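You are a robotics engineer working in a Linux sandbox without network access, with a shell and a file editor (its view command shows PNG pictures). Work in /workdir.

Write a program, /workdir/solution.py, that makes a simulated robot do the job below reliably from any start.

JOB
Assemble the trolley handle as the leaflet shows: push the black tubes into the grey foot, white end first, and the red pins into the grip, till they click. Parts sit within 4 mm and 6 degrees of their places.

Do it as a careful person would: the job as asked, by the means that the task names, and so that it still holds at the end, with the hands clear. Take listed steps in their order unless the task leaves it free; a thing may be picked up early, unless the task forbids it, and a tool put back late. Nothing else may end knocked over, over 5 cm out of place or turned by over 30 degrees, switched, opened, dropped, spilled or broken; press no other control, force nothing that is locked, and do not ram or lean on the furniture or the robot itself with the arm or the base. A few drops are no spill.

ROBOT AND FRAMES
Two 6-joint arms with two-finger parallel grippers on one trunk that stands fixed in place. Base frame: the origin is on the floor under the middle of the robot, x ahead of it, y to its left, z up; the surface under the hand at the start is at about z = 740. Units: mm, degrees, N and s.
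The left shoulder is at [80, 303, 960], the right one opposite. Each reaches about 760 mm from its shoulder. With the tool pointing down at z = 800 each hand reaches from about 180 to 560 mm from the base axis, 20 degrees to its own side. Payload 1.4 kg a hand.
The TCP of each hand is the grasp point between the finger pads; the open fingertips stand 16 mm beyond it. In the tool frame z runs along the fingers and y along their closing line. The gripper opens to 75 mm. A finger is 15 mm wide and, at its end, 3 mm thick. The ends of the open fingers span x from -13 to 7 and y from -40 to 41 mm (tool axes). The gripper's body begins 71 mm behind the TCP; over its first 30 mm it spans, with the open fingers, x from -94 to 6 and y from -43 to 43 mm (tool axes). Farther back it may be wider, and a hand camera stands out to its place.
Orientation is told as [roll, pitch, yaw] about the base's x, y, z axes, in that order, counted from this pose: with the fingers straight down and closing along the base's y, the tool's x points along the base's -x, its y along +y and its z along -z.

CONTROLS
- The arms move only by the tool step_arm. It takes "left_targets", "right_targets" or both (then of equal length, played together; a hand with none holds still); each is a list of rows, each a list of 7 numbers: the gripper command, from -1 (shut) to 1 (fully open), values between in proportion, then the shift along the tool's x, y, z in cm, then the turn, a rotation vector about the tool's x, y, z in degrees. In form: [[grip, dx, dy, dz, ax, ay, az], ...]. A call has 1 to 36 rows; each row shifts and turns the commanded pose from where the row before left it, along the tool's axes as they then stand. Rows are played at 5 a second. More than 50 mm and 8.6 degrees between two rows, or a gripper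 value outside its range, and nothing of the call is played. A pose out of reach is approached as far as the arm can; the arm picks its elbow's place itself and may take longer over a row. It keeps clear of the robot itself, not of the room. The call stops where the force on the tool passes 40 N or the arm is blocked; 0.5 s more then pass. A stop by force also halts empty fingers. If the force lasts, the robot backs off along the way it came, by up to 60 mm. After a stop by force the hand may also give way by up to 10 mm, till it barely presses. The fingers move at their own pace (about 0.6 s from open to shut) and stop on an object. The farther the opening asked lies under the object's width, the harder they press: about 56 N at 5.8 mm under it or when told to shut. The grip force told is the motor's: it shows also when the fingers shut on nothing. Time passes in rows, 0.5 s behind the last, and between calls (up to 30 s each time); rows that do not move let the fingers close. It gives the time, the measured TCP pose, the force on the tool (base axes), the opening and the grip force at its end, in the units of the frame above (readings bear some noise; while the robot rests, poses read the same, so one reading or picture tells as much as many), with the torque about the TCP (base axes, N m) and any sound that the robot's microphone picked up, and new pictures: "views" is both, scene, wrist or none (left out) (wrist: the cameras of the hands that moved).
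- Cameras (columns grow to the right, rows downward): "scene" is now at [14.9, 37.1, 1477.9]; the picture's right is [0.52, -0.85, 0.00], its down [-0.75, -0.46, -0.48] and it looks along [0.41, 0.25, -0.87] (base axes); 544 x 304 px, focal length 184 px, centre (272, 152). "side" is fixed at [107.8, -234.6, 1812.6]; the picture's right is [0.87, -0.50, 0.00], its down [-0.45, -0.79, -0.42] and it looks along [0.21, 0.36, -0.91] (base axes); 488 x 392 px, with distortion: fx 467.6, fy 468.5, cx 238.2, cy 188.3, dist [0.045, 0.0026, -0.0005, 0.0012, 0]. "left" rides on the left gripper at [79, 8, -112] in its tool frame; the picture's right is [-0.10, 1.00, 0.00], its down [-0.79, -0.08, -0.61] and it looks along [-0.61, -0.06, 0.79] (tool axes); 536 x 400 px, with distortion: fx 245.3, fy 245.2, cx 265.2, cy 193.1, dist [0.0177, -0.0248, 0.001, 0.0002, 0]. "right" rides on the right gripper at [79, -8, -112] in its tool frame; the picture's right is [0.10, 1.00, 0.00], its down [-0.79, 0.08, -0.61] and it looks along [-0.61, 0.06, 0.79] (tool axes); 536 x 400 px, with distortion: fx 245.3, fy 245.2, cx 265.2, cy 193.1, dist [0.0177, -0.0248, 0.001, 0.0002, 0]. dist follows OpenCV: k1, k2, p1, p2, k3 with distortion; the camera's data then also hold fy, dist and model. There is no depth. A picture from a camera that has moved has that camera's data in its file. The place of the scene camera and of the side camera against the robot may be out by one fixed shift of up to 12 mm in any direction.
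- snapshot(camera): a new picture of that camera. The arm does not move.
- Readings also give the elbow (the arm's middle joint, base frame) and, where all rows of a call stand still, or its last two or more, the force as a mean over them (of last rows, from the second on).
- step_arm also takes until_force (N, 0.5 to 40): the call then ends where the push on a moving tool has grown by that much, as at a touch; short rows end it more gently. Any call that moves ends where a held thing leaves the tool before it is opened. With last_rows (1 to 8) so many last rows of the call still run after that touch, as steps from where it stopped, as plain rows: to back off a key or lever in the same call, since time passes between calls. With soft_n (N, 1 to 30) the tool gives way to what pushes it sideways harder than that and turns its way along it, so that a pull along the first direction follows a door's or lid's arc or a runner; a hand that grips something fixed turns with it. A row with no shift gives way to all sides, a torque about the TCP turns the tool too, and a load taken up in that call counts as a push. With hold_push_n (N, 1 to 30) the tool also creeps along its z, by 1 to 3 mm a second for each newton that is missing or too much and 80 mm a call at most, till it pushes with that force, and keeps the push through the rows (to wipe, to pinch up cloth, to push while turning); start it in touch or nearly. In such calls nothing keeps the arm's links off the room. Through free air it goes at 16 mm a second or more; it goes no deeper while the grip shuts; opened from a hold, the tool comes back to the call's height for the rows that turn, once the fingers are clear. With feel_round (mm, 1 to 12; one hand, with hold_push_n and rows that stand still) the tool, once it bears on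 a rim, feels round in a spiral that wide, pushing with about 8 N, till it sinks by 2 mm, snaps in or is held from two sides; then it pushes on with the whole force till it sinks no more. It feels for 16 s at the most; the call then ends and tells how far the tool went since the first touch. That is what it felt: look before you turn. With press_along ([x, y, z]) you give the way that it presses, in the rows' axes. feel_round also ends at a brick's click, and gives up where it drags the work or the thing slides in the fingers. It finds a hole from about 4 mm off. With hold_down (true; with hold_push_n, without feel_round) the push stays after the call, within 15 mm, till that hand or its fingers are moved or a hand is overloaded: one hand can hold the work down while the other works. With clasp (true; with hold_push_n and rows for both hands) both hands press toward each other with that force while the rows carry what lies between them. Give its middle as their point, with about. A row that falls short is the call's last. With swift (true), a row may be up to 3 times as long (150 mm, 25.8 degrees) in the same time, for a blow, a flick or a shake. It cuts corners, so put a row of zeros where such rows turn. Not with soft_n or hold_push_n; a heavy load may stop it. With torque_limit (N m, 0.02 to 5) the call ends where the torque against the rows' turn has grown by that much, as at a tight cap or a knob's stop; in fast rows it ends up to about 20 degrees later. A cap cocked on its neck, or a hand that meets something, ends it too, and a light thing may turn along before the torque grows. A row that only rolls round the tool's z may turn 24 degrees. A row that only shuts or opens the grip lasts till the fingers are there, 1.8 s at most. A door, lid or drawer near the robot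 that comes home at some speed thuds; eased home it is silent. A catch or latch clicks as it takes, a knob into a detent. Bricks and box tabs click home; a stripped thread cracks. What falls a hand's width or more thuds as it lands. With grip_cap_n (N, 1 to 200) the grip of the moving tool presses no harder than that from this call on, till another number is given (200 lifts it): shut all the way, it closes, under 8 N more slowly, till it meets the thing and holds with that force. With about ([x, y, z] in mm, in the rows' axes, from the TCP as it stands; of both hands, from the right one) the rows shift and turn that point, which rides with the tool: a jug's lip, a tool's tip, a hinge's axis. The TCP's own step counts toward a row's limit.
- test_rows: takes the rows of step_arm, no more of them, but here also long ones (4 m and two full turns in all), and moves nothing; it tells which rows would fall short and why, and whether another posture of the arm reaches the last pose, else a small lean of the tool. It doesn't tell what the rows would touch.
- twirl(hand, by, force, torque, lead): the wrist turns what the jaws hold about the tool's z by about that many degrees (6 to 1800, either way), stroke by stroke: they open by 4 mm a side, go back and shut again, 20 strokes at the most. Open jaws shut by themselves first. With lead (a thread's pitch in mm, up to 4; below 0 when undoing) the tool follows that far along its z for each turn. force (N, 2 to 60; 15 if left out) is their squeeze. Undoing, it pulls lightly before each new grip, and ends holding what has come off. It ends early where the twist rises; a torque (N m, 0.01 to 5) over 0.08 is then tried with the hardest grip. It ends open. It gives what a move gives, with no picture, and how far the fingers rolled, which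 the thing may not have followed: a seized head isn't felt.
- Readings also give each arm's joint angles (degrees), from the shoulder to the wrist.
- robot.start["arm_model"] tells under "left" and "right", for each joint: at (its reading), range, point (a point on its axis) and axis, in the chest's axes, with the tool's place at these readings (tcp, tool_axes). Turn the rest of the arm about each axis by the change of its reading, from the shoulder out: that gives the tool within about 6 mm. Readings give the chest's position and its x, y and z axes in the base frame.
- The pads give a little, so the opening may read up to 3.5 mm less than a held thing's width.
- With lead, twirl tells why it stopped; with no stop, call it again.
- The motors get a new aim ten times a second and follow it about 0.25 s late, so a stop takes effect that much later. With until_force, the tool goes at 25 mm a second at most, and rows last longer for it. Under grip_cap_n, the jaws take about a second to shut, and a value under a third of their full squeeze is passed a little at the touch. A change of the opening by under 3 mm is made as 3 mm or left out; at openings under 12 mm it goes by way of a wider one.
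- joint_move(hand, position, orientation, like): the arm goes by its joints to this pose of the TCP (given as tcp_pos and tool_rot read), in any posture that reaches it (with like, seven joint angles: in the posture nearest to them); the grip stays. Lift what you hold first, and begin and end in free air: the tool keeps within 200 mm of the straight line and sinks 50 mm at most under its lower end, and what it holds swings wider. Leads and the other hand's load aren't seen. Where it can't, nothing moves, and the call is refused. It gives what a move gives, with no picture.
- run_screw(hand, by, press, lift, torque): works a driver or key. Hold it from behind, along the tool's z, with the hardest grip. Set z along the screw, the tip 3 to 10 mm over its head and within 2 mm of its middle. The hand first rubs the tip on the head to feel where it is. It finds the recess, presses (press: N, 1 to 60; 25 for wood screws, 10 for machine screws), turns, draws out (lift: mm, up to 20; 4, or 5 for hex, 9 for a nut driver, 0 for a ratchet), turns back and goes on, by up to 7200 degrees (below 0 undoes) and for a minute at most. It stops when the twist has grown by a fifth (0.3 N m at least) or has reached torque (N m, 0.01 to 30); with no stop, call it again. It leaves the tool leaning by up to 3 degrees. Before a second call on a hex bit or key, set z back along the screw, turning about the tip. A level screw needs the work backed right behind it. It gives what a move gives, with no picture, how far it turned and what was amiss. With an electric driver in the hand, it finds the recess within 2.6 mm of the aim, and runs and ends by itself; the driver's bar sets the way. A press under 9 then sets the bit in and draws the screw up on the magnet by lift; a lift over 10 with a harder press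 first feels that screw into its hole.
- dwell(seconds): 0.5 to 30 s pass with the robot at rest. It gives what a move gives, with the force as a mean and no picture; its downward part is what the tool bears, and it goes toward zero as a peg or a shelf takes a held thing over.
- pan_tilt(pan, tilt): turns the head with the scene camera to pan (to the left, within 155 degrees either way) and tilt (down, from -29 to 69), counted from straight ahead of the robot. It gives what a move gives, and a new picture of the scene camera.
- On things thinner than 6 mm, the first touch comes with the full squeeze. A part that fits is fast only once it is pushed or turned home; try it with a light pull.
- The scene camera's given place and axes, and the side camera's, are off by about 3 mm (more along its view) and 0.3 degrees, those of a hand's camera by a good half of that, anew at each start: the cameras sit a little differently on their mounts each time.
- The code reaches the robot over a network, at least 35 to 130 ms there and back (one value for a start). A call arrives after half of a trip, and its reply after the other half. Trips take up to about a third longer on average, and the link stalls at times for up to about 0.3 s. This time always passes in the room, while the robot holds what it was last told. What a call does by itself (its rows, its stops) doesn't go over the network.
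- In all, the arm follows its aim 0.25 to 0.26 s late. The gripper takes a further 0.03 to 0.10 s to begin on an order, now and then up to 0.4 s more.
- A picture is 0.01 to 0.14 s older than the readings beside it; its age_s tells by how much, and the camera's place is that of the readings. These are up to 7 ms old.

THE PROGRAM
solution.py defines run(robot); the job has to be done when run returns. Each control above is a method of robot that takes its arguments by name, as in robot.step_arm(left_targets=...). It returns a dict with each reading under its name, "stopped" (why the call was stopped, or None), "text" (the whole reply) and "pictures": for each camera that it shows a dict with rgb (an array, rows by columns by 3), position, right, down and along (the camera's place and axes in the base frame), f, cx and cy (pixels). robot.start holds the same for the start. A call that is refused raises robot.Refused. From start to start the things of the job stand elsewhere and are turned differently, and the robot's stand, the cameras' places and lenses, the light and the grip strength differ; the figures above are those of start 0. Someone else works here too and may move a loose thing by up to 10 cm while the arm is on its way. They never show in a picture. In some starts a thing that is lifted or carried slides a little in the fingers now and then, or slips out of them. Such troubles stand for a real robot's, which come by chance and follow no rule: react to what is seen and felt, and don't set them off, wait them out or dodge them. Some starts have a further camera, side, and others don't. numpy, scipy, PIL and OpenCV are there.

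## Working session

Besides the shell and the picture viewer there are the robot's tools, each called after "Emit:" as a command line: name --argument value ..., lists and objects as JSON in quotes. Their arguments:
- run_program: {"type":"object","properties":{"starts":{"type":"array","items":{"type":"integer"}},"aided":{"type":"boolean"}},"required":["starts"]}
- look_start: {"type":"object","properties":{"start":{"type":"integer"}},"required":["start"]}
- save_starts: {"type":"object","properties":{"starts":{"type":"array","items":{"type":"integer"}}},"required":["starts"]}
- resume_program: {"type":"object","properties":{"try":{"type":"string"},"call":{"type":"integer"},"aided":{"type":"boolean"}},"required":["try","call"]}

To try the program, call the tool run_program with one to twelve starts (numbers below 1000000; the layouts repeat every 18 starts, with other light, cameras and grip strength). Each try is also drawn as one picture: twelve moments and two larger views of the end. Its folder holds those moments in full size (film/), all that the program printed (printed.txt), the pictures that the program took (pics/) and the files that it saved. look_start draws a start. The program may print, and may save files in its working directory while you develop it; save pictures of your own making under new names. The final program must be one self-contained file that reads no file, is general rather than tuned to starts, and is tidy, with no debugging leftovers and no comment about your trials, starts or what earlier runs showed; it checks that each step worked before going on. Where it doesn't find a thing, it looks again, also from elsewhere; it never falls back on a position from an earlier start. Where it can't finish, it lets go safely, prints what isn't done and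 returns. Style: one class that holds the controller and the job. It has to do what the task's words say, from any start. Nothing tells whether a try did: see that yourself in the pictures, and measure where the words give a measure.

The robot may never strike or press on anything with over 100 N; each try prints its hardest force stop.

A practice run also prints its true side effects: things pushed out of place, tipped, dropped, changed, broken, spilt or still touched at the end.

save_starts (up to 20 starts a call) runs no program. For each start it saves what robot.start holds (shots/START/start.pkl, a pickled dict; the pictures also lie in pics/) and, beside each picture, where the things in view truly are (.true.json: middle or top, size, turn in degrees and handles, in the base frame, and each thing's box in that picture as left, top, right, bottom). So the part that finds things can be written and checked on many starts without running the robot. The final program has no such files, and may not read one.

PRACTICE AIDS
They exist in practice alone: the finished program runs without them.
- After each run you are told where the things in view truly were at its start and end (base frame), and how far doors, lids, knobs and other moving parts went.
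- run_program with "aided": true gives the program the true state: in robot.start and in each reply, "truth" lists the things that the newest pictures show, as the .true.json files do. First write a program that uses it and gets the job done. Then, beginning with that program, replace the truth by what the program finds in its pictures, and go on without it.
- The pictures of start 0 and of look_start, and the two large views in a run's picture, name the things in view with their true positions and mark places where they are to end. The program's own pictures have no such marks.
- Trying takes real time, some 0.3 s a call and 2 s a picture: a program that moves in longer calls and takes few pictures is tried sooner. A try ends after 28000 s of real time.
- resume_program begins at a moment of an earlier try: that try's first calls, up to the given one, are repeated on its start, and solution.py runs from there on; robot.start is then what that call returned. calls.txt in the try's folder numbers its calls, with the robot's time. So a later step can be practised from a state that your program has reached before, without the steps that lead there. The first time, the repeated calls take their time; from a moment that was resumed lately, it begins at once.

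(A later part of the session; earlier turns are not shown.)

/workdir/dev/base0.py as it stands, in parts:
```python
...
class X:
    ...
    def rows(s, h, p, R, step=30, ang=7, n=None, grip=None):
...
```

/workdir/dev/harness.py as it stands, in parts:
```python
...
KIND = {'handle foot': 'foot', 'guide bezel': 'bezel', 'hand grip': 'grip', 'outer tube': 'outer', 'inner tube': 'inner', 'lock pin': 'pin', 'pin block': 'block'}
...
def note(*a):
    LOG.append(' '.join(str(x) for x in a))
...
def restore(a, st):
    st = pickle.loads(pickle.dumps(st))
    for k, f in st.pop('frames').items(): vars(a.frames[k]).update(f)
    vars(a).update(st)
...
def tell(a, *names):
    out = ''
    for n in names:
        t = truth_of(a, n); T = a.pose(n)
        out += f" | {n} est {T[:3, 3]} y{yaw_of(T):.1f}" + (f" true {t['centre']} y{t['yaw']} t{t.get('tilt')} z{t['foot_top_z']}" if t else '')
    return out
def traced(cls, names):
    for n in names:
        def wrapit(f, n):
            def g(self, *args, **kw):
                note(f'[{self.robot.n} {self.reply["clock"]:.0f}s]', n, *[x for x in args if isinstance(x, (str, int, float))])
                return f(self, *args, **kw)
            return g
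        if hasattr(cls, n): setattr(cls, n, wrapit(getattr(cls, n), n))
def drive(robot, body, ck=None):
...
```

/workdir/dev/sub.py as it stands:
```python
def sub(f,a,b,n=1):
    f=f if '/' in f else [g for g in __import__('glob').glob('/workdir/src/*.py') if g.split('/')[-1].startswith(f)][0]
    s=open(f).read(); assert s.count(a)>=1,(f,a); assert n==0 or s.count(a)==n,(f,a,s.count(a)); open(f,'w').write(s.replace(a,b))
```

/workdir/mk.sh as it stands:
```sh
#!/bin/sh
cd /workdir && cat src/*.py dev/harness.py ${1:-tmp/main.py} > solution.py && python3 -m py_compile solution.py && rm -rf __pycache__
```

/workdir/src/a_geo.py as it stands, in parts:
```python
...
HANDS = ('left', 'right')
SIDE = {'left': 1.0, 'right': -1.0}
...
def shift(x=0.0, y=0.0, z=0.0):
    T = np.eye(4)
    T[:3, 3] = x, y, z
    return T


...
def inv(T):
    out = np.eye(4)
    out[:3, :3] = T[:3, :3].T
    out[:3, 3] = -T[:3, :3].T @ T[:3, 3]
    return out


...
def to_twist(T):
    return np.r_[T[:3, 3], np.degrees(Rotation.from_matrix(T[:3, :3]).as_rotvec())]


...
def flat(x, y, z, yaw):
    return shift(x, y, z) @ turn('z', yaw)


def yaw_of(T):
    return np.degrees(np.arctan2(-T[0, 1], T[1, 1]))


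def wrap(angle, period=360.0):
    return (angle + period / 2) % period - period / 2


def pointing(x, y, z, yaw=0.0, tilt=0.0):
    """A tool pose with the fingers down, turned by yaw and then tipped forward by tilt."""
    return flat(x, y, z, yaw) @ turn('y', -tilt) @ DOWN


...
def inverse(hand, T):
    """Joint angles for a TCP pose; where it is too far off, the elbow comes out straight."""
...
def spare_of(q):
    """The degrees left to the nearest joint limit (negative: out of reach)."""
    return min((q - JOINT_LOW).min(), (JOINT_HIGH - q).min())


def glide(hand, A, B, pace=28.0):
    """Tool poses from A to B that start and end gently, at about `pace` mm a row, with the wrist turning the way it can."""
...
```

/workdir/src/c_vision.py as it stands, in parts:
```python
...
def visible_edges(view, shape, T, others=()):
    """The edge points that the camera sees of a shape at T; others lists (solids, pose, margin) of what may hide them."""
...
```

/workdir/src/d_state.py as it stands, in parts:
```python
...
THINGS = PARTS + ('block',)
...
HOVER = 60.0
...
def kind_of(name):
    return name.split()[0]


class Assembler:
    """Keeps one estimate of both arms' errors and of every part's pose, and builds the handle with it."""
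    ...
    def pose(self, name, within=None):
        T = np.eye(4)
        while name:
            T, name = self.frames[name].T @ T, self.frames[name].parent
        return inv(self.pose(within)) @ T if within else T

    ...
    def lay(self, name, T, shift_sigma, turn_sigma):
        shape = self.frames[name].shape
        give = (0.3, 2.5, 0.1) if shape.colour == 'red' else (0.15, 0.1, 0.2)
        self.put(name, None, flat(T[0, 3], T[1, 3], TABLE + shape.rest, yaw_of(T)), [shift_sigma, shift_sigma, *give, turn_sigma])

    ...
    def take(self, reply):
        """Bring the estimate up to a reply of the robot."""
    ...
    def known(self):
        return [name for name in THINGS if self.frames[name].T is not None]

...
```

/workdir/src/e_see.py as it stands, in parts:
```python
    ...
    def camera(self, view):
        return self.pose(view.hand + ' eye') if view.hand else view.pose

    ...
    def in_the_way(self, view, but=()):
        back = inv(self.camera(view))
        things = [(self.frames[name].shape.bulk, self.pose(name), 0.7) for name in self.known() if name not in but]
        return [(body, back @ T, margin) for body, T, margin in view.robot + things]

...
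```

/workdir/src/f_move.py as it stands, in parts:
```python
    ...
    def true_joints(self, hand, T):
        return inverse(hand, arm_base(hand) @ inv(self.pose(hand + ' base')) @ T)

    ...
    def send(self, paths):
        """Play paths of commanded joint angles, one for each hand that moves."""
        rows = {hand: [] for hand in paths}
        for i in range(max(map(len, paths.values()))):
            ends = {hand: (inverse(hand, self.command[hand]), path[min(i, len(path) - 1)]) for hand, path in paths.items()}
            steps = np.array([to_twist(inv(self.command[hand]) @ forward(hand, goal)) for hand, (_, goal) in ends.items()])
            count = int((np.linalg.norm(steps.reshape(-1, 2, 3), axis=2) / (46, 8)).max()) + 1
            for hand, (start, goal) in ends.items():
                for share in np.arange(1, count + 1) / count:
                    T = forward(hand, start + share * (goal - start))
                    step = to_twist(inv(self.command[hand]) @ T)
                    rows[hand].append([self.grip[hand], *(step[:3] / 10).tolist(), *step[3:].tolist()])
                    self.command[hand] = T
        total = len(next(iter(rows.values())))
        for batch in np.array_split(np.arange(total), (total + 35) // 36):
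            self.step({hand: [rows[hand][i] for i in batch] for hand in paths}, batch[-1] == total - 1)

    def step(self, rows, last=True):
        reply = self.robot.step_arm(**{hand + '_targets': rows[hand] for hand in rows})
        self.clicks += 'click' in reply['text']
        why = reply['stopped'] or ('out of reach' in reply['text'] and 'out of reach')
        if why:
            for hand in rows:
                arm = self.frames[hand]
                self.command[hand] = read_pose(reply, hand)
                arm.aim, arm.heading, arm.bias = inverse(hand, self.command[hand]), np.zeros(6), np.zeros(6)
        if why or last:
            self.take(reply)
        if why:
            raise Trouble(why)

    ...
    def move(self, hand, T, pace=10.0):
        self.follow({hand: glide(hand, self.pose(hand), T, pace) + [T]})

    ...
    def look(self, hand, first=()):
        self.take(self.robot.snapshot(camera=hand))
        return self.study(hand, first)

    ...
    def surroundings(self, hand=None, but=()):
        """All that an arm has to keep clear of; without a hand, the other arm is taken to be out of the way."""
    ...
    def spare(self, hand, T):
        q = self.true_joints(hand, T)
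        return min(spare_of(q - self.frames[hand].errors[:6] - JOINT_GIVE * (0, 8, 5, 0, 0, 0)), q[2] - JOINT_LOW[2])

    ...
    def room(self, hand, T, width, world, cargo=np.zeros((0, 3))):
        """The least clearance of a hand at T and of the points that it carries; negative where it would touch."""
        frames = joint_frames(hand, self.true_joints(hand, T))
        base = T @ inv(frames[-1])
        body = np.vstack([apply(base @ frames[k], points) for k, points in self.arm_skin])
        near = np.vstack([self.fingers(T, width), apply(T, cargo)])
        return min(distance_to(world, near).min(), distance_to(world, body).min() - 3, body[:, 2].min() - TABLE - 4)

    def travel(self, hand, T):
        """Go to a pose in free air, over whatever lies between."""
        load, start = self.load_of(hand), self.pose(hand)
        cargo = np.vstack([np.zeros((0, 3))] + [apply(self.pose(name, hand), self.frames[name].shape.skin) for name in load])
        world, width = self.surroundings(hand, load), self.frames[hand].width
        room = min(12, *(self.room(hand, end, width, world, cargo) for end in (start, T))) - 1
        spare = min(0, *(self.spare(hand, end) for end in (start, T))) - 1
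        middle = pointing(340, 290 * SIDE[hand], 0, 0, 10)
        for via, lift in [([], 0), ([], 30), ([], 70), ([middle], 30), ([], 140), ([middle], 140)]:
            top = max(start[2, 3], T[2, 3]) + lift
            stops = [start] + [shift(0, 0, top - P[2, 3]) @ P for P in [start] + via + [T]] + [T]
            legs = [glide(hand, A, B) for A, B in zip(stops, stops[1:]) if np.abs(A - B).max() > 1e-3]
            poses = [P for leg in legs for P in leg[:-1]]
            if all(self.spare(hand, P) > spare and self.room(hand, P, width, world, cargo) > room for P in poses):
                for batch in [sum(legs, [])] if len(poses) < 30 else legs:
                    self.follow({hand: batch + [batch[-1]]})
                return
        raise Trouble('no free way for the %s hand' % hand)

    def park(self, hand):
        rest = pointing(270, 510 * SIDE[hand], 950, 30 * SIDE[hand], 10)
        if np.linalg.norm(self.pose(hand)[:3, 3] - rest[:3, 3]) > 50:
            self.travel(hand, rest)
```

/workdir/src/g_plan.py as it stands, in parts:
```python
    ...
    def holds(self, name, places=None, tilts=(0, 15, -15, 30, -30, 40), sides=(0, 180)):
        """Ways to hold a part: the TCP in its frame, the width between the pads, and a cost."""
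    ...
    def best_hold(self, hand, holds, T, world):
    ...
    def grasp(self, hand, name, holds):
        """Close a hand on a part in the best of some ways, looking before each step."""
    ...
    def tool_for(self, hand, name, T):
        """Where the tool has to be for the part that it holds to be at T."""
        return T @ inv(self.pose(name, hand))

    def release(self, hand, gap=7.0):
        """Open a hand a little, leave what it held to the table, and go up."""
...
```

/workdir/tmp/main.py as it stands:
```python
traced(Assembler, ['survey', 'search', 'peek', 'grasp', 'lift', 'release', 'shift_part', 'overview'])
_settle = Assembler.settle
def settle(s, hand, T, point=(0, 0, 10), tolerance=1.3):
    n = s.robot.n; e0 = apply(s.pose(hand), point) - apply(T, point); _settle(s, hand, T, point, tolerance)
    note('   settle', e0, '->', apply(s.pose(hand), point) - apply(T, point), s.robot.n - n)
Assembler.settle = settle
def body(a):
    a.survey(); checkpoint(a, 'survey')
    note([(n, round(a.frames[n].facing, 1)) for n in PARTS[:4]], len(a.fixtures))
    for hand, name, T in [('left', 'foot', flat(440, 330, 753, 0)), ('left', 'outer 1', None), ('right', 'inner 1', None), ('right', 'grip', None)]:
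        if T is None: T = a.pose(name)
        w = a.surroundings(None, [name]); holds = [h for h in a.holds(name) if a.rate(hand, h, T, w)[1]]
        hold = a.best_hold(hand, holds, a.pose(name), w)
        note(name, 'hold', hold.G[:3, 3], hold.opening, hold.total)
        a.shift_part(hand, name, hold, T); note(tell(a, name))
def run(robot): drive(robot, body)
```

Emit:
run_program --starts '[0]' --aided true

```text
start 0: the program crashed; ended at 20 s after 6 calls; force stops 0; side effects: none; picture: runs/013_start0/film.png
truly, at the start (base frame, mm): handle foot middle [447.0, 342.0, 753.0], turned -30.0 degrees; guide bezel middle [420.0, 470.0, 753.0], turned -15.0 degrees; inner tube middle [224.0, -28.0, 747.0], turned 4.0 degrees; inner tube middle [300.0, -51.0, 747.0], turned -4.0 degrees; hand grip middle [427.0, 50.0, 753.0], turned 79.0 degrees; outer tube middle [232.0, 252.0, 749.0], turned -1.0 degrees; outer tube middle [289.0, 264.0, 749.0], turned 4.0 degrees; lock pin middle [417.0, -194.0, 748.0], turned -60.0 degrees; lock pin middle [506.0, -32.0, 748.0], turned -4.0 degrees; pin block middle [278.0, -315.0, 750.0], turned -90.0 degrees
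truly, at the end (base frame, mm): handle foot middle [447.0, 342.0, 753.0], turned -30.0 degrees; guide bezel middle [420.0, 470.0, 753.0], turned -15.0 degrees; inner tube middle [224.0, -28.0, 747.0], turned 4.0 degrees; inner tube middle [300.0, -51.0, 747.0], turned -4.0 degrees; hand grip middle [427.0, 50.0, 753.0], turned 79.0 degrees; outer tube middle [232.0, 252.0, 749.0], turned -1.0 degrees; outer tube middle [289.0, 264.0, 749.0], turned 4.0 degrees; lock pin middle [417.0, -194.0, 748.0], turned -60.0 degrees; lock pin middle [506.0, -32.0, 748.0], turned -4.0 degrees; pin block middle [278.0, -315.0, 750.0], turned -90.0 degrees; leaflet middle [702.0, 114.0, 873.0], turned -91.0 degrees
^^^^^^^^^^^^^^^^^^^^^^^^^^^^^^^^^^^^^^^^^^^^^^^^^^^^^^^^^^^^^^^^^^^^^^^^^^^^^^^^^^^^^^^^^^^^^^^^^^^^^^^^^^^^^^
  File "solution.py", line 1321, in g
    return f(self, *args, **kw)
  File "solution.py", line 1119, in peek
    view = self.look(hand, first)
  File "solution.py", line 1045, in look
    self.take(self.robot.snapshot(camera=hand))
    ~~~~~~~~~^^^^^^^^^^^^^^^^^^^^^^^^^^^^^^^^^^
  File "solution.py", line 761, in take
    arm, read = self.frames[hand], read_pose(reply, hand)
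                                   ~~~~~~~~~^^^^^^^^^^^^^
  File "solution.py", line 169, in read_pose
    T = shift(*reply[hand + '_tcp_pos'])
               ~~~~~^^^^^^^^^^^^^^^^^^^
KeyError: 'left_tcp_pos'

Traceback (most recent call last):
  File "solution.py", line 1354, in run
    def run(robot): drive(robot, body)
                    ~~~~~^^^^^^^^^^^^^
  File "solution.py", line 1337, in drive
    checkpoint(a, 'end')
    ~~~~~~~~~~^^^^^^^^^^
  File "solution.py", line 1306, in checkpoint
    pickle.dump((a.robot.n, state_of(a)), open(f'ck_{tag}.pkl', 'wb')); note('CK', tag, 'call', a.robot.n, 't', a.reply['clock'])
                                                                                                                ~~~~~~~^^^^^^^^^
KeyError: 'clock'
```

```bash
cd /workdir && python3 - <<'EOF'
exec(open('/workdir/dev/sub.py').read())
sub('f_','''        self.take(self.robot.snapshot(camera=hand))
''','''        self.step({hand: [[self.grip[hand]] + [0.0] * 6]}, views='wrist')
''')
sub('f_',"def step(self, rows, last=True):","def step(self, rows, views='none'):")
sub('f_',"for hand in rows})","for hand in rows}, views=views)")
sub('f_',"""        if why or last:
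            self.take(reply)
""","""        self.take(reply)
""")
sub('f_',", batch[-1] == total - 1)",")")
EOF
./mk.sh
```

```text
(no output)
```

Emit:
run_program --starts '[0]' --aided true

```text
start 0: the program ran to its end; ended at 84 s after 27 calls; force stops 0; side effects: none; picture: runs/014_start0/film.png
truly, at the start (base frame, mm): handle foot middle [447.0, 342.0, 753.0], turned -30.0 degrees; guide bezel middle [420.0, 470.0, 753.0], turned -15.0 degrees; inner tube middle [224.0, -28.0, 747.0], turned 4.0 degrees; inner tube middle [300.0, -51.0, 747.0], turned -4.0 degrees; hand grip middle [427.0, 50.0, 753.0], turned 79.0 degrees; outer tube middle [232.0, 252.0, 749.0], turned -1.0 degrees; outer tube middle [289.0, 264.0, 749.0], turned 4.0 degrees; lock pin middle [417.0, -194.0, 748.0], turned -60.0 degrees; lock pin middle [506.0, -32.0, 748.0], turned -4.0 degrees; pin block middle [278.0, -315.0, 750.0], turned -90.0 degrees
truly, at the end (base frame, mm): handle foot middle [447.0, 342.0, 753.0], turned -30.0 degrees; guide bezel middle [420.0, 470.0, 753.0], turned -15.0 degrees; inner tube middle [224.0, -28.0, 747.0], turned 4.0 degrees; inner tube middle [300.0, -51.0, 747.0], turned -4.0 degrees; hand grip middle [427.0, 50.0, 753.0], turned 79.0 degrees; outer tube middle [232.0, 252.0, 749.0], turned -1.0 degrees; outer tube middle [289.0, 264.0, 749.0], turned 4.0 degrees; lock pin middle [417.0, -194.0, 748.0], turned -60.0 degrees; lock pin middle [506.0, -32.0, 748.0], turned -4.0 degrees; pin block middle [278.0, -315.0, 750.0], turned -90.0 degrees
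 "solution.py", line 1352, in body
    a.shift_part(hand, name, hold, T); note(tell(a, name))
    ~~~~~~~~~~~~^^^^^^^^^^^^^^^^^^^^^
  File "solution.py", line 1320, in g
    return f(self, *args, **kw)
  File "solution.py", line 1266, in shift_part
    self.grasp(hand, name, [hold])
    ~~~~~~~~~~^^^^^^^^^^^^^^^^^^^^
  File "solution.py", line 1320, in g
    return f(self, *args, **kw)
  File "solution.py", line 1211, in grasp
    self.travel(hand, shift(0, 0, HOVER) @ before @ hold.G)
    ~~~~~~~~~~~^^^^^^^^^^^^^^^^^^^^^^^^^^^^^^^^^^^^^^^^^^^^
  File "solution.py", line 1094, in travel
    raise Trouble('no free way for the %s hand' % hand)
<run_path>.Trouble: no free way for the left hand
```

```bash
cd /workdir && cat runs/014_start0/notes.txt | head -20; cat > dev/common.py <<'EOF'
import pickle,glob,time,sys,os
os.environ['OMP_NUM_THREADS']='1'
SRC=''.join(open(f).read() for f in sorted(glob.glob('/workdir/src/*.py')))+open('/workdir/dev/harness.py').read()
open('/workdir/tmp/SRC.py','w').write(SRC)
exec(compile(SRC,'/workdir/tmp/SRC.py','exec'))
def truth_parts(truth):
    out=[]
    for t in truth:
        k=KIND.get(t['name'])
        if k:
            T=flat(t['centre'][0],t['centre'][1],t['centre'][2],t['yaw']+dict(grip=90,block=90,pin=90).get(k,0))
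            if k=='grip': T=T@shift(0,1.5,0)
            out.append((k,T))
    return out
def survey_log(s): return pickle.load(open(glob.glob(f'/workdir/runs/00[89]_start{s}/log.pkl')[0],'rb'))
def all_truth(L):
    d={}
    for l in L:
        for t in l.get('truth',[]): d[(t['name'],round(t['centre'][0]/8),round(t['centre'][1]/8))]=t
    return truth_parts(d.values())
def compare(a,tr,show=True):
    pairs=[]
    for n in a.known():
        T=a.pose(n); c=[TT for k,TT in tr if k==kind_of(n)]
        if c: pairs.append((n,T,min(c,key=lambda TT:np.linalg.norm(TT[:2,3]-T[:2,3]))))
    good=[p for p in pairs if a.frames[p[0]].seen>=0] or pairs
    A=np.array([p[1][:2,3] for p in good]);B=np.array([p[2][:2,3] for p in good]); ca,cb=A.mean(0),B.mean(0)
    z=((B-cb)@[1,1j]*np.conj((A-ca)@[1,1j])).sum(); G=flat(*cb,0,np.degrees(np.angle(z)))@shift(*-ca,0)
    o=f'gauge {(cb-ca).round(0)} {np.degrees(np.angle(z)):.1f} |'
    for n,T,TT in pairs:
        e=to_twist(inv(TT)@G@T); yw=wrap(yaw_of(G@T)-yaw_of(TT),180 if kind_of(n) in('inner','block') else 360)
        o+=f" {n[:2]}{'' if a.frames[n].seen>=0 else '?'}{'!' if a.frames[n].missed>a.frames[n].seen else ''} {np.linalg.norm(e[:2]):.1f}/{yw:.0f}"
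    return o+' missing '+str([n for n in THINGS if n not in a.known()])*(len(a.known())<10)
def overlay(a,view,scale=2,gamma=0.7,names=None):
    im=cv2.resize((255*(view.rgb[...,::-1]/255)**gamma).astype(np.uint8),None,fx=scale,fy=scale,interpolation=cv2.INTER_CUBIC)
    for n in names or a.known():
        e=visible_edges(view,a.frames[n].shape,inv(a.camera(view))@a.pose(n),a.in_the_way(view,[n]))
        if e is None: continue
        ok=a.frames[n].seen==view.clock
        for u,b in zip(e.pixel,e.border): cv2.circle(im,tuple((((u+0.5)*scale-0.5)*8).astype(int)),5,((0,255,255) if b else (0,160,0)) if ok else (0,0,255),-1,cv2.LINE_AA,3)
    return im[::-1,::-1] if view.hand else im
def load(run,tag='end',cls=None):
    d=glob.glob(f'/workdir/runs/{run}*')[0] if not run.startswith('/') else run
    n,st=pickle.load(open(f'{d}/ck_{tag}.pkl','rb')); L=pickle.load(open(f'{d}/log.pkl','rb'))
    r=[l[3] for l in L if l[0]<=n and 'clock' in l[3]][-1]; r=dict(r,pictures={})
    a=(cls or Assembler)(NS(start=r)); restore(a,st); a.reply=r; a.log=L
    return a
EOF
cat > tmp/t.py <<'EOF'
exec(open('/workdir/dev/common.py').read())
a=load('014_start0')
h='left'; name='foot'
hold=a.best_hold(h,a.holds(name),a.pose(name),a.surroundings(h,[name]))
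A=a.pose(h); T=shift(0,0,HOVER)@a.pose(name)@hold.G
w=a.surroundings(h)
print(A, a.true_joints(h,A), a.spare(h,A), a.room(h,A,75,w), a.spare(h,T), a.room(h,T,75,w))
for P in glide(h,A,shift(0,0,A[2,3]-T[2,3])@T): print(P[:3,3], a.true_joints(h,P), a.spare(h,P), a.room(h,P,75,w))
print([ (f.min(0),f.max(0)) for f in a.fixtures])
EOF
python3 tmp/t.py
```

```text
[0 0s] survey
[0 0s] overview
[4 16s] peek left 0.0 300
[6 20s] peek left 50.0 230
[8 26s] peek left -50.0 230
[10 33s] peek left -85.0 230
[14 46s] peek right -0.0 300
[16 52s] peek right -50.0 230
[18 57s] peek right 50.0 230
[20 64s] peek right 85.0 230
[22 69s] peek right -0.0 230
[24 75s] peek right -50.0 230
[26 80s] search
CK survey call 26 t 79.7
[('foot', np.float64(8.1)), ('outer 1', np.float32(5.0)), ('outer 2', np.float32(3.0)), ('bezel', np.float64(7.9))] 2
foot hold [0.  2.9 6.8] 56.3 0.114
[26 80s] shift_part left foot
[27 84s] grasp left foot
Traceback (most recent call last):
  File "solution.py", line 1332, in drive
[[ -0.9  -0.5   0.2 268.7]
 [ -0.5   0.9   0.1 509.5]
 [ -0.2   0.   -1.  951.5]
 [  0.    0.    0.    1. ]] [-41.8   7.9 102.4  59.9  88.5 -11.7] 19.0018901915805 101.6969 23.426752438677788 37.83319
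[270.9 507.5 951.5] [-41.2   8.1 102.2  60.   88.5 -11.9] 18.847098561434834 101.945435
[277.5 501.6 951.5] [-39.5   8.7 101.5  60.5  88.5 -12.4] 18.38315982407991 102.67627
[288.2 492.2 951.5] [-36.8   9.7 100.4  61.3  88.5 -13.3] 17.609513141070664 103.84619
[302.4 479.6 951.5] [-33.2  11.3  98.5  62.4  88.4 -14.5] 16.520150544992873 105.387085
[319.4 464.5 951.5] [-29.1  13.5  95.9  63.8  88.4 -16.1] 15.100483435871084 107.21057
[338.4 447.7 951.5] [-24.7  16.3  92.4  65.6  88.4 -18.1] 13.331502268082076 109.214966
[358.3 430.  951.5] [-20.2  19.7  88.   67.7  88.5 -20.4] 11.205019968815904 111.29224
[378.3 412.4 951.5] [-16.   23.6  82.9  70.1  88.7 -22.9] 8.74657824386209 113.33484
[397.3 395.6 951.5] [-12.2  27.6  77.2  72.9  88.9 -25.5] 6.036607449302181 125.21808
[414.3 380.5 951.5] [ -9.1  31.6  71.3  75.7  89.2 -28.1] 3.2225814827564108 102.612976
[428.5 367.9 951.5] [ -6.6  35.2  65.7  78.4  89.5 -30.4] 0.5224573084965982 82.73755
[439.2 358.4 951.5] [ -4.8  38.2  61.   80.7  89.7 -32.2] -1.7792516392766373 66.0307
[445.8 352.6 951.5] [ -3.7  40.2  57.7  82.2  89.9 -33.3] -3.3567545326528148 55.38852
[448.  350.6 951.5] [ -3.3  40.9  56.6  82.8  90.  -33.7] -3.9225090476885214 51.814667
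[(array([772.5, 590. , 740. ]), array([842.5, 665. , 810. ])), (array([ 605., -110.,  740.]), array([ 862.5,  407.5, 1010. ]))]
```

```bash
cd /workdir && python3 - <<'EOF'
exec(open('/workdir/dev/sub.py').read())
sub('f_','''        for via, lift in [([], 0), ([], 30), ([], 70), ([middle], 30), ([], 140), ([middle], 140)]:
            top = max(start[2, 3], T[2, 3]) + lift
            stops = [start] + [shift(0, 0, top - P[2, 3]) @ P for P in [start] + via + [T]] + [T]
''','''        for via, lift in [([], 0), ([], 30), ([], 70), ([middle], 30), ([], 140), ([middle], 140), ([], 220)]:
            top = min(start[2, 3], T[2, 3]) + lift
            stops = [start] + [shift(0, 0, max(top - P[2, 3], 0)) @ P for P in [start] + via + [T]] + [T]
''')
EOF
sed -i "s/    a.survey(); checkpoint(a, 'survey')//; s/drive(robot, body)/drive(robot, body, '\/workdir\/runs\/014_start0\/ck_survey.pkl')/" tmp/main.py; ./mk.sh
```

```text
(no output)
```

Emit:
resume_program --try "014_start0" --call 26 --aided true

```text
start 0: the program ran to its end; ended at 156 s after 40 calls; force stops 0; side effects: none; picture: runs/015_start0/film.png
truly, at the start (base frame, mm): handle foot middle [447.0, 342.0, 753.0], turned -30.0 degrees; guide bezel middle [420.0, 470.0, 753.0], turned -15.0 degrees; inner tube middle [224.0, -28.0, 747.0], turned 4.0 degrees; inner tube middle [300.0, -51.0, 747.0], turned -4.0 degrees; hand grip middle [427.0, 50.0, 753.0], turned 79.0 degrees; outer tube middle [232.0, 252.0, 749.0], turned -1.0 degrees; outer tube middle [289.0, 264.0, 749.0], turned 4.0 degrees; lock pin middle [417.0, -194.0, 748.0], turned -60.0 degrees; lock pin middle [506.0, -32.0, 748.0], turned -4.0 degrees; pin block middle [278.0, -315.0, 750.0], turned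 -90.0 degrees
truly, at the end (base frame, mm): handle foot middle [442.0, 324.0, 753.0], turned 0.0 degrees; guide bezel middle [420.0, 470.0, 753.0], turned -15.0 degrees; inner tube middle [224.0, -28.0, 747.0], turned 4.0 degrees; inner tube middle [300.0, -53.0, 747.0], turned -4.0 degrees; hand grip middle [427.0, 50.0, 753.0], turned 79.0 degrees; outer tube middle [232.0, 252.0, 749.0], turned -1.0 degrees; outer tube middle [287.0, 264.0, 749.0], turned 4.0 degrees; lock pin middle [417.0, -194.0, 748.0], turned -60.0 degrees; lock pin middle [506.0, -32.0, 748.0], turned -4.0 degrees; pin block middle [278.0, -315.0, 750.0], turned -90.0 degrees; leaflet middle [702.0, 114.0, 873.0], turned -91.0 degrees
 ~~~~~~~~~^^^^^^^^^^^^^^^^^^^^^^^^^^^^^^^^^^^^^^^^^^^^^^^^^^^^^
  File "solution.py", line 1037, in move
    self.follow({hand: glide(hand, self.pose(hand), T, pace) + [T]})
    ~~~~~~~~~~~^^^^^^^^^^^^^^^^^^^^^^^^^^^^^^^^^^^^^^^^^^^^^^^^^^^^^
  File "solution.py", line 1024, in follow
    self.send(paths)
    ~~~~~~~~~^^^^^^^
  File "solution.py", line 997, in send
    self.step({hand: [rows[hand][i] for i in batch] for hand in paths})
    ~~~~~~~~~^^^^^^^^^^^^^^^^^^^^^^^^^^^^^^^^^^^^^^^^^^^^^^^^^^^^^^^^^^
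  File "solution.py", line 1010, in step
    raise Trouble(why)
<run_path>.Trouble: stopped in row 7 (right hand): the held thing left the tool; the commanded pose is now the measured one
```

```bash
cd /workdir && grep -v '^ *\(File\|~\|self\|return\)' runs/015_start0/notes.txt | head -60; ls runs/015_start0/pics | tail -22 | tr '\n' ' '; python3 - <<'EOF'
import pickle
L=pickle.load(open('/workdir/runs/015_start0/log.pkl','rb'))
for n,name,kw,r in L[-9:]: print(n,r['clock'],r['right_tcp_pos'],r['right_gripper_width'],r['right_grasp_force'],r['right_ft_force'],[(t['centre'],t['foot_top_z']) for t in r.get('truth',[]) if 'inner' in t['name']])
print(L[-1][3]['text'])
EOF
```

```text
[('foot', np.float64(8.1)), ('outer 1', np.float32(5.0)), ('outer 2', np.float32(3.0)), ('bezel', np.float64(7.9))] 2
foot hold [0.  2.9 6.8] 56.3 0.114
[26 80s] shift_part left foot
[27 83s] grasp left foot
   settle [1.5 0.5 1. ] -> [1.5 0.5 1. ] 0
   settle [ 0.6 -0.   0.8] -> [ 0.6 -0.   0.8] 0
[33 94s] lift left foot
   settle [ 0.7  1.4 -0. ] -> [ 0.7  1.4 -0. ] 0
[39 105s] release left 7
 | foot est [440.9 331.  753. ] y0.0 true [442.0, 324.0, 753.0] y0.0 t90 z[740.0, 766.0]
outer 1 hold [0.  0.  9.5] 48 0.0
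[42 109s] shift_part left outer 1
[42 109s] grasp left outer 1
   settle [-0.6 -0.  -0.1] -> [-0.6 -0.  -0.1] 0
   settle [-1.2  0.2  0. ] -> [-1.2  0.2  0. ] 0
[48 122s] lift left outer 1
   settle [-1.5 -0.  -0.4] -> [-1.5 -0.  -0.4] 0
[54 131s] release left 7
 | outer 1 est [286.3 270.3 749. ] y4.2 true [287.0, 264.0, 749.0] y4.0 t90 z[740.0, 758.0]
inner 1 hold [ 0.   0.  11.2] 43 0.0
[57 135s] shift_part right inner 1
[58 139s] grasp right inner 1
   settle [ 0.4 -0.3  0.2] -> [ 0.4 -0.3  0.2] 0
   settle [1.2 0.6 0.9] -> [ 0.1 -0.1 -0.2] 1
[65 153s] lift right inner 1
Traceback (most recent call last):
<run_path>.Trouble: stopped in row 7 (right hand): the held thing left the tool; the commanded pose is now the measured one

cpu 6
CK end call 66 t 155.6
045_left.json 045_left.png 050_left.json 050_left.png 053_left.json 053_left.png 059_left.json 059_left.png 062_left.json 062_left.png 064_left.json 064_left.png 069_left.json 069_left.png 071_left.json 071_left.png 077_left.json 077_left.png 081_right.json 081_right.png 084_right.json 084_right.png 58 139.4 [273.6, -516.0, 949.9] 0.0 39.6 [0.3, 1.0, -0.3] [([224.0, -28.0, 747.0], [740.0, 753.0]), ([300.0, -51.0, 747.0], [740.0, 753.0])]
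59 145.3 [298.5, -53.5, 818.4] 74.7 0.0 [-0.6, -1.7, 0.0] [([224.0, -28.0, 747.0], [740.0, 753.0]), ([300.0, -51.0, 747.0], [740.0, 753.0])]
60 146.1 [298.5, -53.4, 818.4] 74.7 0.1 [-1.8, -1.6, 0.2] [([224.0, -28.0, 747.0], [740.0, 753.0]), ([300.0, -51.0, 747.0], [740.0, 753.0])]
61 148.5 [299.0, -51.8, 777.1] 42.9 0.1 [-0.2, 0.0, 1.6] [([224.0, -28.0, 747.0], [740.0, 753.0]), ([300.0, -51.0, 747.0], [740.0, 753.0])]
62 149.3 [298.9, -51.8, 777.1] 42.9 0.1 [0.4, -0.1, 1.3] [([224.0, -28.0, 747.0], [740.0, 753.0]), ([300.0, -51.0, 747.0], [740.0, 753.0])]
63 151.2 [299.8, -50.3, 760.8] 42.9 0.1 [-0.3, 0.8, 0.8] [([224.0, -28.0, 747.0], [740.0, 753.0]), ([300.0, -51.0, 747.0], [740.0, 753.0])]
64 152.2 [298.7, -51.0, 759.7] 42.9 0.0 [-0.2, 0.2, 1.4] [([224.0, -28.0, 747.0], [740.0, 753.0]), ([300.0, -51.0, 747.0], [740.0, 753.0])]
65 153.4 [298.6, -51.0, 759.2] 20.4 55.7 [0.6, 0.6, 1.9] [([224.0, -28.0, 747.0], [740.0, 753.0]), ([300.0, -51.0, 747.0], [740.0, 753.0])]
66 155.6 [297.9, -54.9, 804.7] 0.0 42.6 [1.1, -0.1, -0.7] [([224.0, -28.0, 747.0], [740.0, 753.0]), ([300.0, -53.0, 747.0], [740.0, 753.0])]
clock: 155.6
left_tcp_pos: [277.6, 495.4, 949.6]
left_tool_rot: [0.0, -6.2, 35.6]
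left_ft_force: [-0.1, -1.1, -0.5]
left_torque: [0.0, 0.02, 0.05]
left_gripper_width: 39.3
left_grasp_force: 0.0
left_joint angles: [-41.4, 8.7, 0.0, 101.4, 63.8, 89.4, -5.8]
left_elbow: [105.1, 338.9, 1220.9]
right_tcp_pos: [297.9, -54.9, 804.7]
right_tool_rot: [1.3, 1.1, 84.0]
right_ft_force: [1.1, -0.1, -0.7]
right_torque: [0.04, 0.0, -0.02]
right_gripper_width: 0.0
right_grasp_force: 42.6
right_joint angles: [49.8, 34.6, 0.0, 101.1, 46.0, 89.6, -34.2]
right_elbow: [170.0, -170.0, 1177.3]
right joints allow a turn about the tool's z of: [160.0, -80.0]
chest position: [0.0, -0.0, 960.0]
chest axes: [[1.0, 0.0, 0.0], [0.0, 1.0, 0.0], [0.0, 0.0, 1.0]]
head pan, tilt: [0.0, 57.9]
stopped in row 7 (right hand): the held thing left the tool; the commanded pose is now the measured one
```

View /workdir/runs/015_start0/film.png

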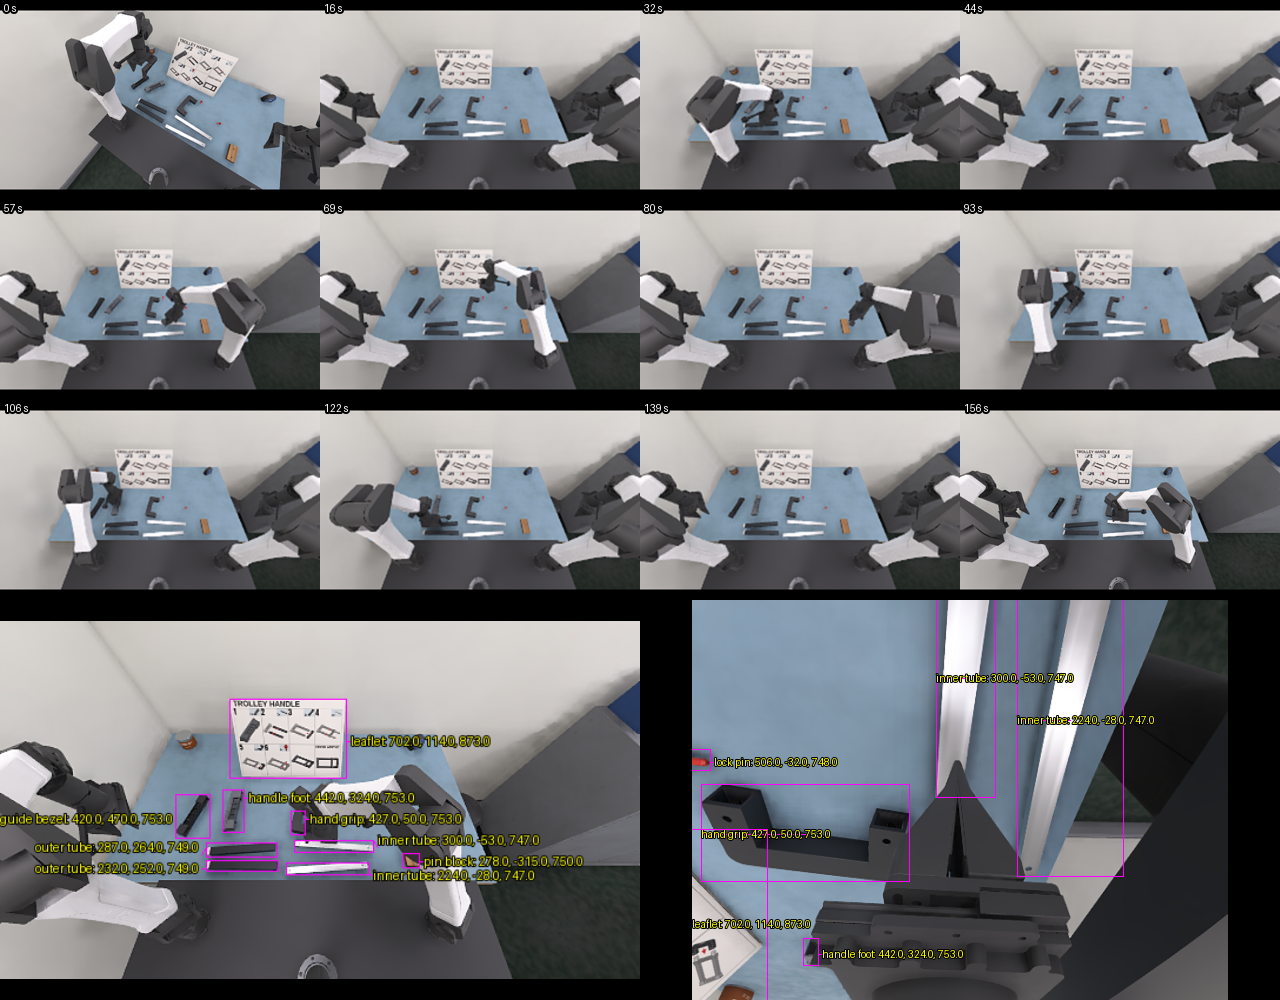

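```bash
cd /workdir && cat > tmp/main.py <<'EOF'
traced(Assembler, ['survey', 'search', 'peek', 'grasp', 'lift', 'release', 'shift_part', 'overview'])
def body(a):
    for name in ['inner 1', 'inner 1', 'inner 2', 'inner 1']:
        try:
            a.grasp('right', name, a.holds(name))
            for k in range(4):
                a.look('right', [name]); note(a.frames['right'].width, a.pose('right')[2, 3].round(1), to_twist(a.frames['right'].hold.G @ a.pose(name, 'right')), tell(a, name))
                a.move('right', shift(0, 0, 15) @ a.pose('right'))
            T = a.pose(name); a.move('right', a.tool_for('right', name, flat(T[0, 3], T[1, 3], 745, yaw_of(T))))
            a.release('right')
        except Trouble as e:
            note(e); a.lay(name, a.pose(name), 5, 2)
def run(robot): drive(robot, body, '/workdir/runs/014_start0/ck_survey.pkl')
EOF
./mk.sh
```

```text
(no output)
```

Emit:
resume_program --try "014_start0" --call 26 --aided true

```text
start 0: the program ran to its end; ended at 164 s after 56 calls; force stops 0; side effects: none; picture: runs/016_start0/film.png
truly, at the start (base frame, mm): handle foot middle [447.0, 342.0, 753.0], turned -30.0 degrees; guide bezel middle [420.0, 470.0, 753.0], turned -15.0 degrees; inner tube middle [224.0, -28.0, 747.0], turned 4.0 degrees; inner tube middle [300.0, -51.0, 747.0], turned -4.0 degrees; hand grip middle [427.0, 50.0, 753.0], turned 79.0 degrees; outer tube middle [232.0, 252.0, 749.0], turned -1.0 degrees; outer tube middle [289.0, 264.0, 749.0], turned 4.0 degrees; lock pin middle [417.0, -194.0, 748.0], turned -60.0 degrees; lock pin middle [506.0, -32.0, 748.0], turned -4.0 degrees; pin block middle [278.0, -315.0, 750.0], turned -90.0 degrees
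truly, at the end (base frame, mm): handle foot middle [447.0, 342.0, 753.0], turned -30.0 degrees; guide bezel middle [420.0, 470.0, 753.0], turned -15.0 degrees; inner tube middle [224.0, -28.0, 747.0], turned 4.0 degrees; inner tube middle [287.0, -70.0, 747.0], turned -4.0 degrees; hand grip middle [427.0, 50.0, 753.0], turned 79.0 degrees; outer tube middle [232.0, 252.0, 749.0], turned -1.0 degrees; outer tube middle [289.0, 264.0, 749.0], turned 4.0 degrees; lock pin middle [417.0, -194.0, 748.0], turned -60.0 degrees; lock pin middle [506.0, -32.0, 748.0], turned -4.0 degrees; pin block middle [278.0, -315.0, 750.0], turned -90.0 degrees
```

```bash
cd /workdir && cat $(ls -d runs/*/ | tail -1)notes.txt
```

```text
[26 80s] grasp right inner 1
20.4 756.8 [-0.   1.   1.   0.3 -0.  -0. ]  | inner 1 est [298.1 -44.5 746.6] y-3.9 true [300.0, -51.0, 747.0] y-4.0 t90 z[740.0, 753.0]
20.4 768.3 [-0.   1.   1.1  0.3 -0.  -0. ]  | inner 1 est [297.1 -46.5 758.2] y-3.8 true [298.0, -52.0, 758.0] y-4.0 t90 z[751.0, 766.0]
20.1 779.8 [-0.   1.   1.2  0.3 -0.  -0. ]  | inner 1 est [296.  -47.8 769.8] y-3.8 true [297.0, -53.0, 770.0] y-4.0 t89 z[761.0, 778.0]
20.1 791.4 [-0.   1.1  1.2  0.4 -0.  -0. ]  | inner 1 est [295.2 -48.9 781.3] y-3.6 true [297.0, -54.0, 781.0] y-4.0 t89 z[771.0, 791.0]
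[41 106s] release right
[43 109s] grasp right inner 1
20.4 757.9 [ 0.  -0.5 -0.  -0.1  0.  -0. ]  | inner 1 est [292.6 -51.6 746.7] y-3.2 true [294.0, -57.0, 747.0] y-3.0 t90 z[740.0, 753.0]
20.4 770.2 [-0.  -0.5  0.  -0.1  0.  -0. ]  | inner 1 est [291.6 -52.6 759.1] y-3.2 true [293.0, -58.0, 759.0] y-3.0 t90 z[752.0, 766.0]
20.4 782.6 [-0.  -0.5  0.1 -0.   0.  -0. ]  | inner 1 est [291.  -53.7 771.5] y-3.2 true [292.0, -59.0, 771.0] y-3.0 t90 z[764.0, 779.0]
20.4 795.1 [-0.  -0.4  0.1 -0.   0.  -0. ]  | inner 1 est [290.4 -55.2 784. ] y-3.3 true [292.0, -61.0, 784.0] y-3.0 t89 z[775.0, 792.0]
[58 130s] release right
[60 133s] grasp right inner 2
out of reach
[63 137s] grasp right inner 1
20.1 756.2 [0.  1.4 1.6 0.2 0.  0. ]  | inner 1 est [290.9 -56.  746.6] y-3.5 true [293.0, -62.0, 747.0] y-3.0 t90 z[740.0, 753.0]
20.1 766.8 [0.  1.3 1.7 0.2 0.  0. ]  | inner 1 est [290.1 -57.1 757.4] y-3.5 true [292.0, -63.0, 757.0] y-3.0 t90 z[750.0, 765.0]
20.1 777.4 [0.  1.4 1.7 0.2 0.  0. ]  | inner 1 est [288.5 -59.2 767.9] y-3.5 true [290.0, -65.0, 768.0] y-3.0 t89 z[759.0, 776.0]
20.1 788.5 [0.  1.4 1.8 0.3 0.  0. ]  | inner 1 est [287.  -61.3 779.1] y-3.5 true [289.0, -67.0, 779.0] y-3.0 t89 z[770.0, 788.0]
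[80 160s] release right
cpu 6
CK end call 82 t 163.5
```

```bash
cd /workdir && python3 - <<'EOF'
import pickle,numpy as np
L=pickle.load(open('/workdir/runs/016_start0/log.pkl','rb'))
print([l[3]['text'] for l in L if l[0]==63][0])
EOF
```

```text
clock: 137.4
left_tcp_pos: [275.5, 494.7, 951.7]
left_tool_rot: [0.0, -6.4, 35.6]
left_ft_force: [-0.3, -0.2, 0.3]
left_torque: [-0.02, 0.0, 0.01]
left_gripper_width: 0.0
left_grasp_force: 43.1
left_joint angles: [-41.6, 7.9, 0.0, 101.8, 63.9, 89.4, -5.9]
left_elbow: [102.0, 337.0, 1220.9]
right_tcp_pos: [223.8, -29.5, 813.5]
right_tool_rot: [1.8, -14.3, 91.0]
right_ft_force: [0.9, -0.5, 1.6]
right_torque: [-0.05, 0.01, 0.01]
right_gripper_width: 42.6
right_grasp_force: 0.0
right_joint angles: [58.2, 18.7, 0.0, 122.1, 28.1, 80.8, -32.2]
right_elbow: [115.0, -211.1, 1210.0]
right hand out of reach, approached as far as the arm can: row 3 (row 3: the arm would meet the robot's body; short by 11.0 mm and 0.0 degrees)
right joints allow a turn about the tool's z of: [160.0, -20.0]
chest position: [0.0, -0.0, 960.0]
chest axes: [[1.0, 0.0, 0.0], [0.0, 1.0, 0.0], [0.0, 0.0, 1.0]]
head pan, tilt: [0.0, 57.9]
```

```bash
cd /workdir && cat > tmp/main.py <<'EOF'
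def run(robot):
    a = Assembler(robot); rng = np.random.default_rng(int(abs(robot.start['left_tcp_pos'][0]) * 10)); out = []
    for h in HANDS: a.park(h)
    for h in HANDS:
        a.travel(h, pointing(380, 250 * SIDE[h], 850))
        for k in range(220):
            w = rng.choice([75, 45]); y = rng.uniform(-200, 420) * SIDE[h]; z = rng.choice([757, 790, 820, 850]); tilt = rng.choice([0, 0, 15, 30, -15, -30, 45])
            yaw = rng.choice([rng.uniform(-130, 130), -90 * SIDE[h] + rng.uniform(-15, 15), 90 * SIDE[h] + rng.uniform(-15, 15)])
            P = [pointing(x, y, z, yaw, tilt) for x in (340, 140)]
            if min(spare_of(inverse(h, T)) for T in P + [pointing(240, y, z, yaw, tilt)]) < -2: continue
            way = glide(h, a.command[h], P[0], 90) + [P[1]]; rows = []; T = a.command[h]
            for W in way:
                v = to_twist(inv(T) @ W); rows.append([w / 37.5 - 1, *(v[:3] / 10).tolist(), *v[3:].tolist()]); T = W
            r = robot.test_rows(**{h + '_targets': rows}); out.append((h, y, z, yaw, tilt, w, len(rows), r['text']))
        a.park(h)
    pickle.dump(out, open('out.pkl', 'wb')); print(len(out), out[0], out[1], out[2])
EOF
./mk.sh
```

```text
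(no output)
```

Emit:
run_program --starts '[1,2]'

```text
start 1: the program ran to its end; ended at 33 s after 199 calls; force stops 0; side effects: none; picture: runs/017_start1/film.png
truly, at the start (base frame, mm): handle foot middle [491.0, 398.0, 753.0], turned -16.0 degrees; guide bezel middle [458.0, 533.0, 753.0], turned -6.0 degrees; inner tube middle [297.0, -14.0, 747.0], turned 9.0 degrees; inner tube middle [354.0, -50.0, 747.0], turned 0.0 degrees; hand grip middle [476.0, 44.0, 753.0], turned -93.0 degrees; outer tube middle [288.0, 354.0, 749.0], turned 8.0 degrees; outer tube middle [354.0, 338.0, 749.0], turned 3.0 degrees; lock pin middle [531.0, -208.0, 748.0], turned -173.0 degrees; lock pin middle [412.0, -120.0, 748.0], turned 177.0 degrees; pin block middle [328.0, -265.0, 750.0], turned -90.0 degrees
truly, at the end (base frame, mm): handle foot middle [491.0, 398.0, 753.0], turned -16.0 degrees; guide bezel middle [458.0, 533.0, 753.0], turned -6.0 degrees; inner tube middle [297.0, -14.0, 747.0], turned 9.0 degrees; inner tube middle [354.0, -50.0, 747.0], turned 0.0 degrees; hand grip middle [476.0, 44.0, 753.0], turned -93.0 degrees; outer tube middle [288.0, 354.0, 749.0], turned 8.0 degrees; outer tube middle [354.0, 338.0, 749.0], turned 3.0 degrees; lock pin middle [531.0, -208.0, 748.0], turned -173.0 degrees; lock pin middle [412.0, -120.0, 748.0], turned 177.0 degrees; pin block middle [328.0, -265.0, 750.0], turned -90.0 degrees
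193 ('left', 28.474338090567187, np.int64(790), np.float64(-99.26312576681737), np.int64(30), np.int64(45), 9, "left hand would fall short: row 9 (row 9: the arm would meet the robot's body; short by 86.0 mm and 0.0 degrees; no clear posture reaches the last pose from here)") ('left', -107.50027380968515, np.int64(820), np.float64(-78.05821190581376), np.int64(30), np.int64(75), 8, "left hand would fall short: row 8 (row 8: the arm would meet the robot's body; short by 89.0 mm and 0.0 degrees; no clear posture reaches the last pose from here)") ('left', 408.2953731812304, np.int64(790), np.float64(6.599115537629245), np.int64(15), np.int64(75), 4, "left hand would fall short: row 4 (row 4: the arm would meet the robot's body; short by 69.0 mm and 0.0 degrees; no clear posture reaches the last pose from here)")

start 2: the program ran to its end; ended at 35 s after 209 calls; force stops 0; side effects: none; picture: runs/017_start2/film.png
truly, at the start (base frame, mm): handle foot middle [543.0, 220.0, 753.0], turned 22.0 degrees; guide bezel middle [651.0, 332.0, 753.0], turned 16.0 degrees; inner tube middle [343.0, -202.0, 747.0], turned 4.0 degrees; inner tube middle [511.0, -90.0, 747.0], turned -2.0 degrees; hand grip middle [594.0, -425.0, 753.0], turned 122.0 degrees; outer tube middle [320.0, 194.0, 749.0], turned -2.0 degrees; outer tube middle [409.0, 244.0, 749.0], turned 2.0 degrees; lock pin middle [571.0, -194.0, 748.0], turned -114.0 degrees; lock pin middle [452.0, -325.0, 748.0], turned 159.0 degrees; pin block middle [378.0, -415.0, 750.0], turned -90.0 degrees
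truly, at the end (base frame, mm): handle foot middle [543.0, 220.0, 753.0], turned 22.0 degrees; guide bezel middle [651.0, 332.0, 753.0], turned 16.0 degrees; inner tube middle [343.0, -202.0, 747.0], turned 4.0 degrees; inner tube middle [511.0, -90.0, 747.0], turned -2.0 degrees; hand grip middle [594.0, -425.0, 753.0], turned 122.0 degrees; outer tube middle [320.0, 194.0, 749.0], turned -2.0 degrees; outer tube middle [409.0, 244.0, 749.0], turned 2.0 degrees; lock pin middle [571.0, -194.0, 748.0], turned -114.0 degrees; lock pin middle [452.0, -325.0, 748.0], turned 159.0 degrees; pin block middle [378.0, -415.0, 750.0], turned -90.0 degrees
203 ('left', -36.416930053184615, np.int64(790), np.float64(-88.81761442977161), np.int64(0), np.int64(75), 8, "left hand would fall short: row 8 (row 8: the arm would meet the robot's body; short by 88.0 mm and 0.0 degrees; no clear posture reaches the last pose from here)") ('left', 274.17341507984054, np.int64(820), np.float64(80.77204593947988), np.int64(15), np.int64(45), 8, "left hand would fall short: row 8 (row 8: the arm would meet the robot's body; short by 84.0 mm and 0.0 degrees; no clear posture reaches the last pose from here)") ('left', 169.15745347348565, np.int64(850), np.float64(-92.49575498281692), np.int64(15), np.int64(75), 8, "left hand would fall short: row 8 (row 8: the arm would meet the robot's body; short by 70.0 mm and 0.0 degrees; no clear posture reaches the last pose from here)")
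```

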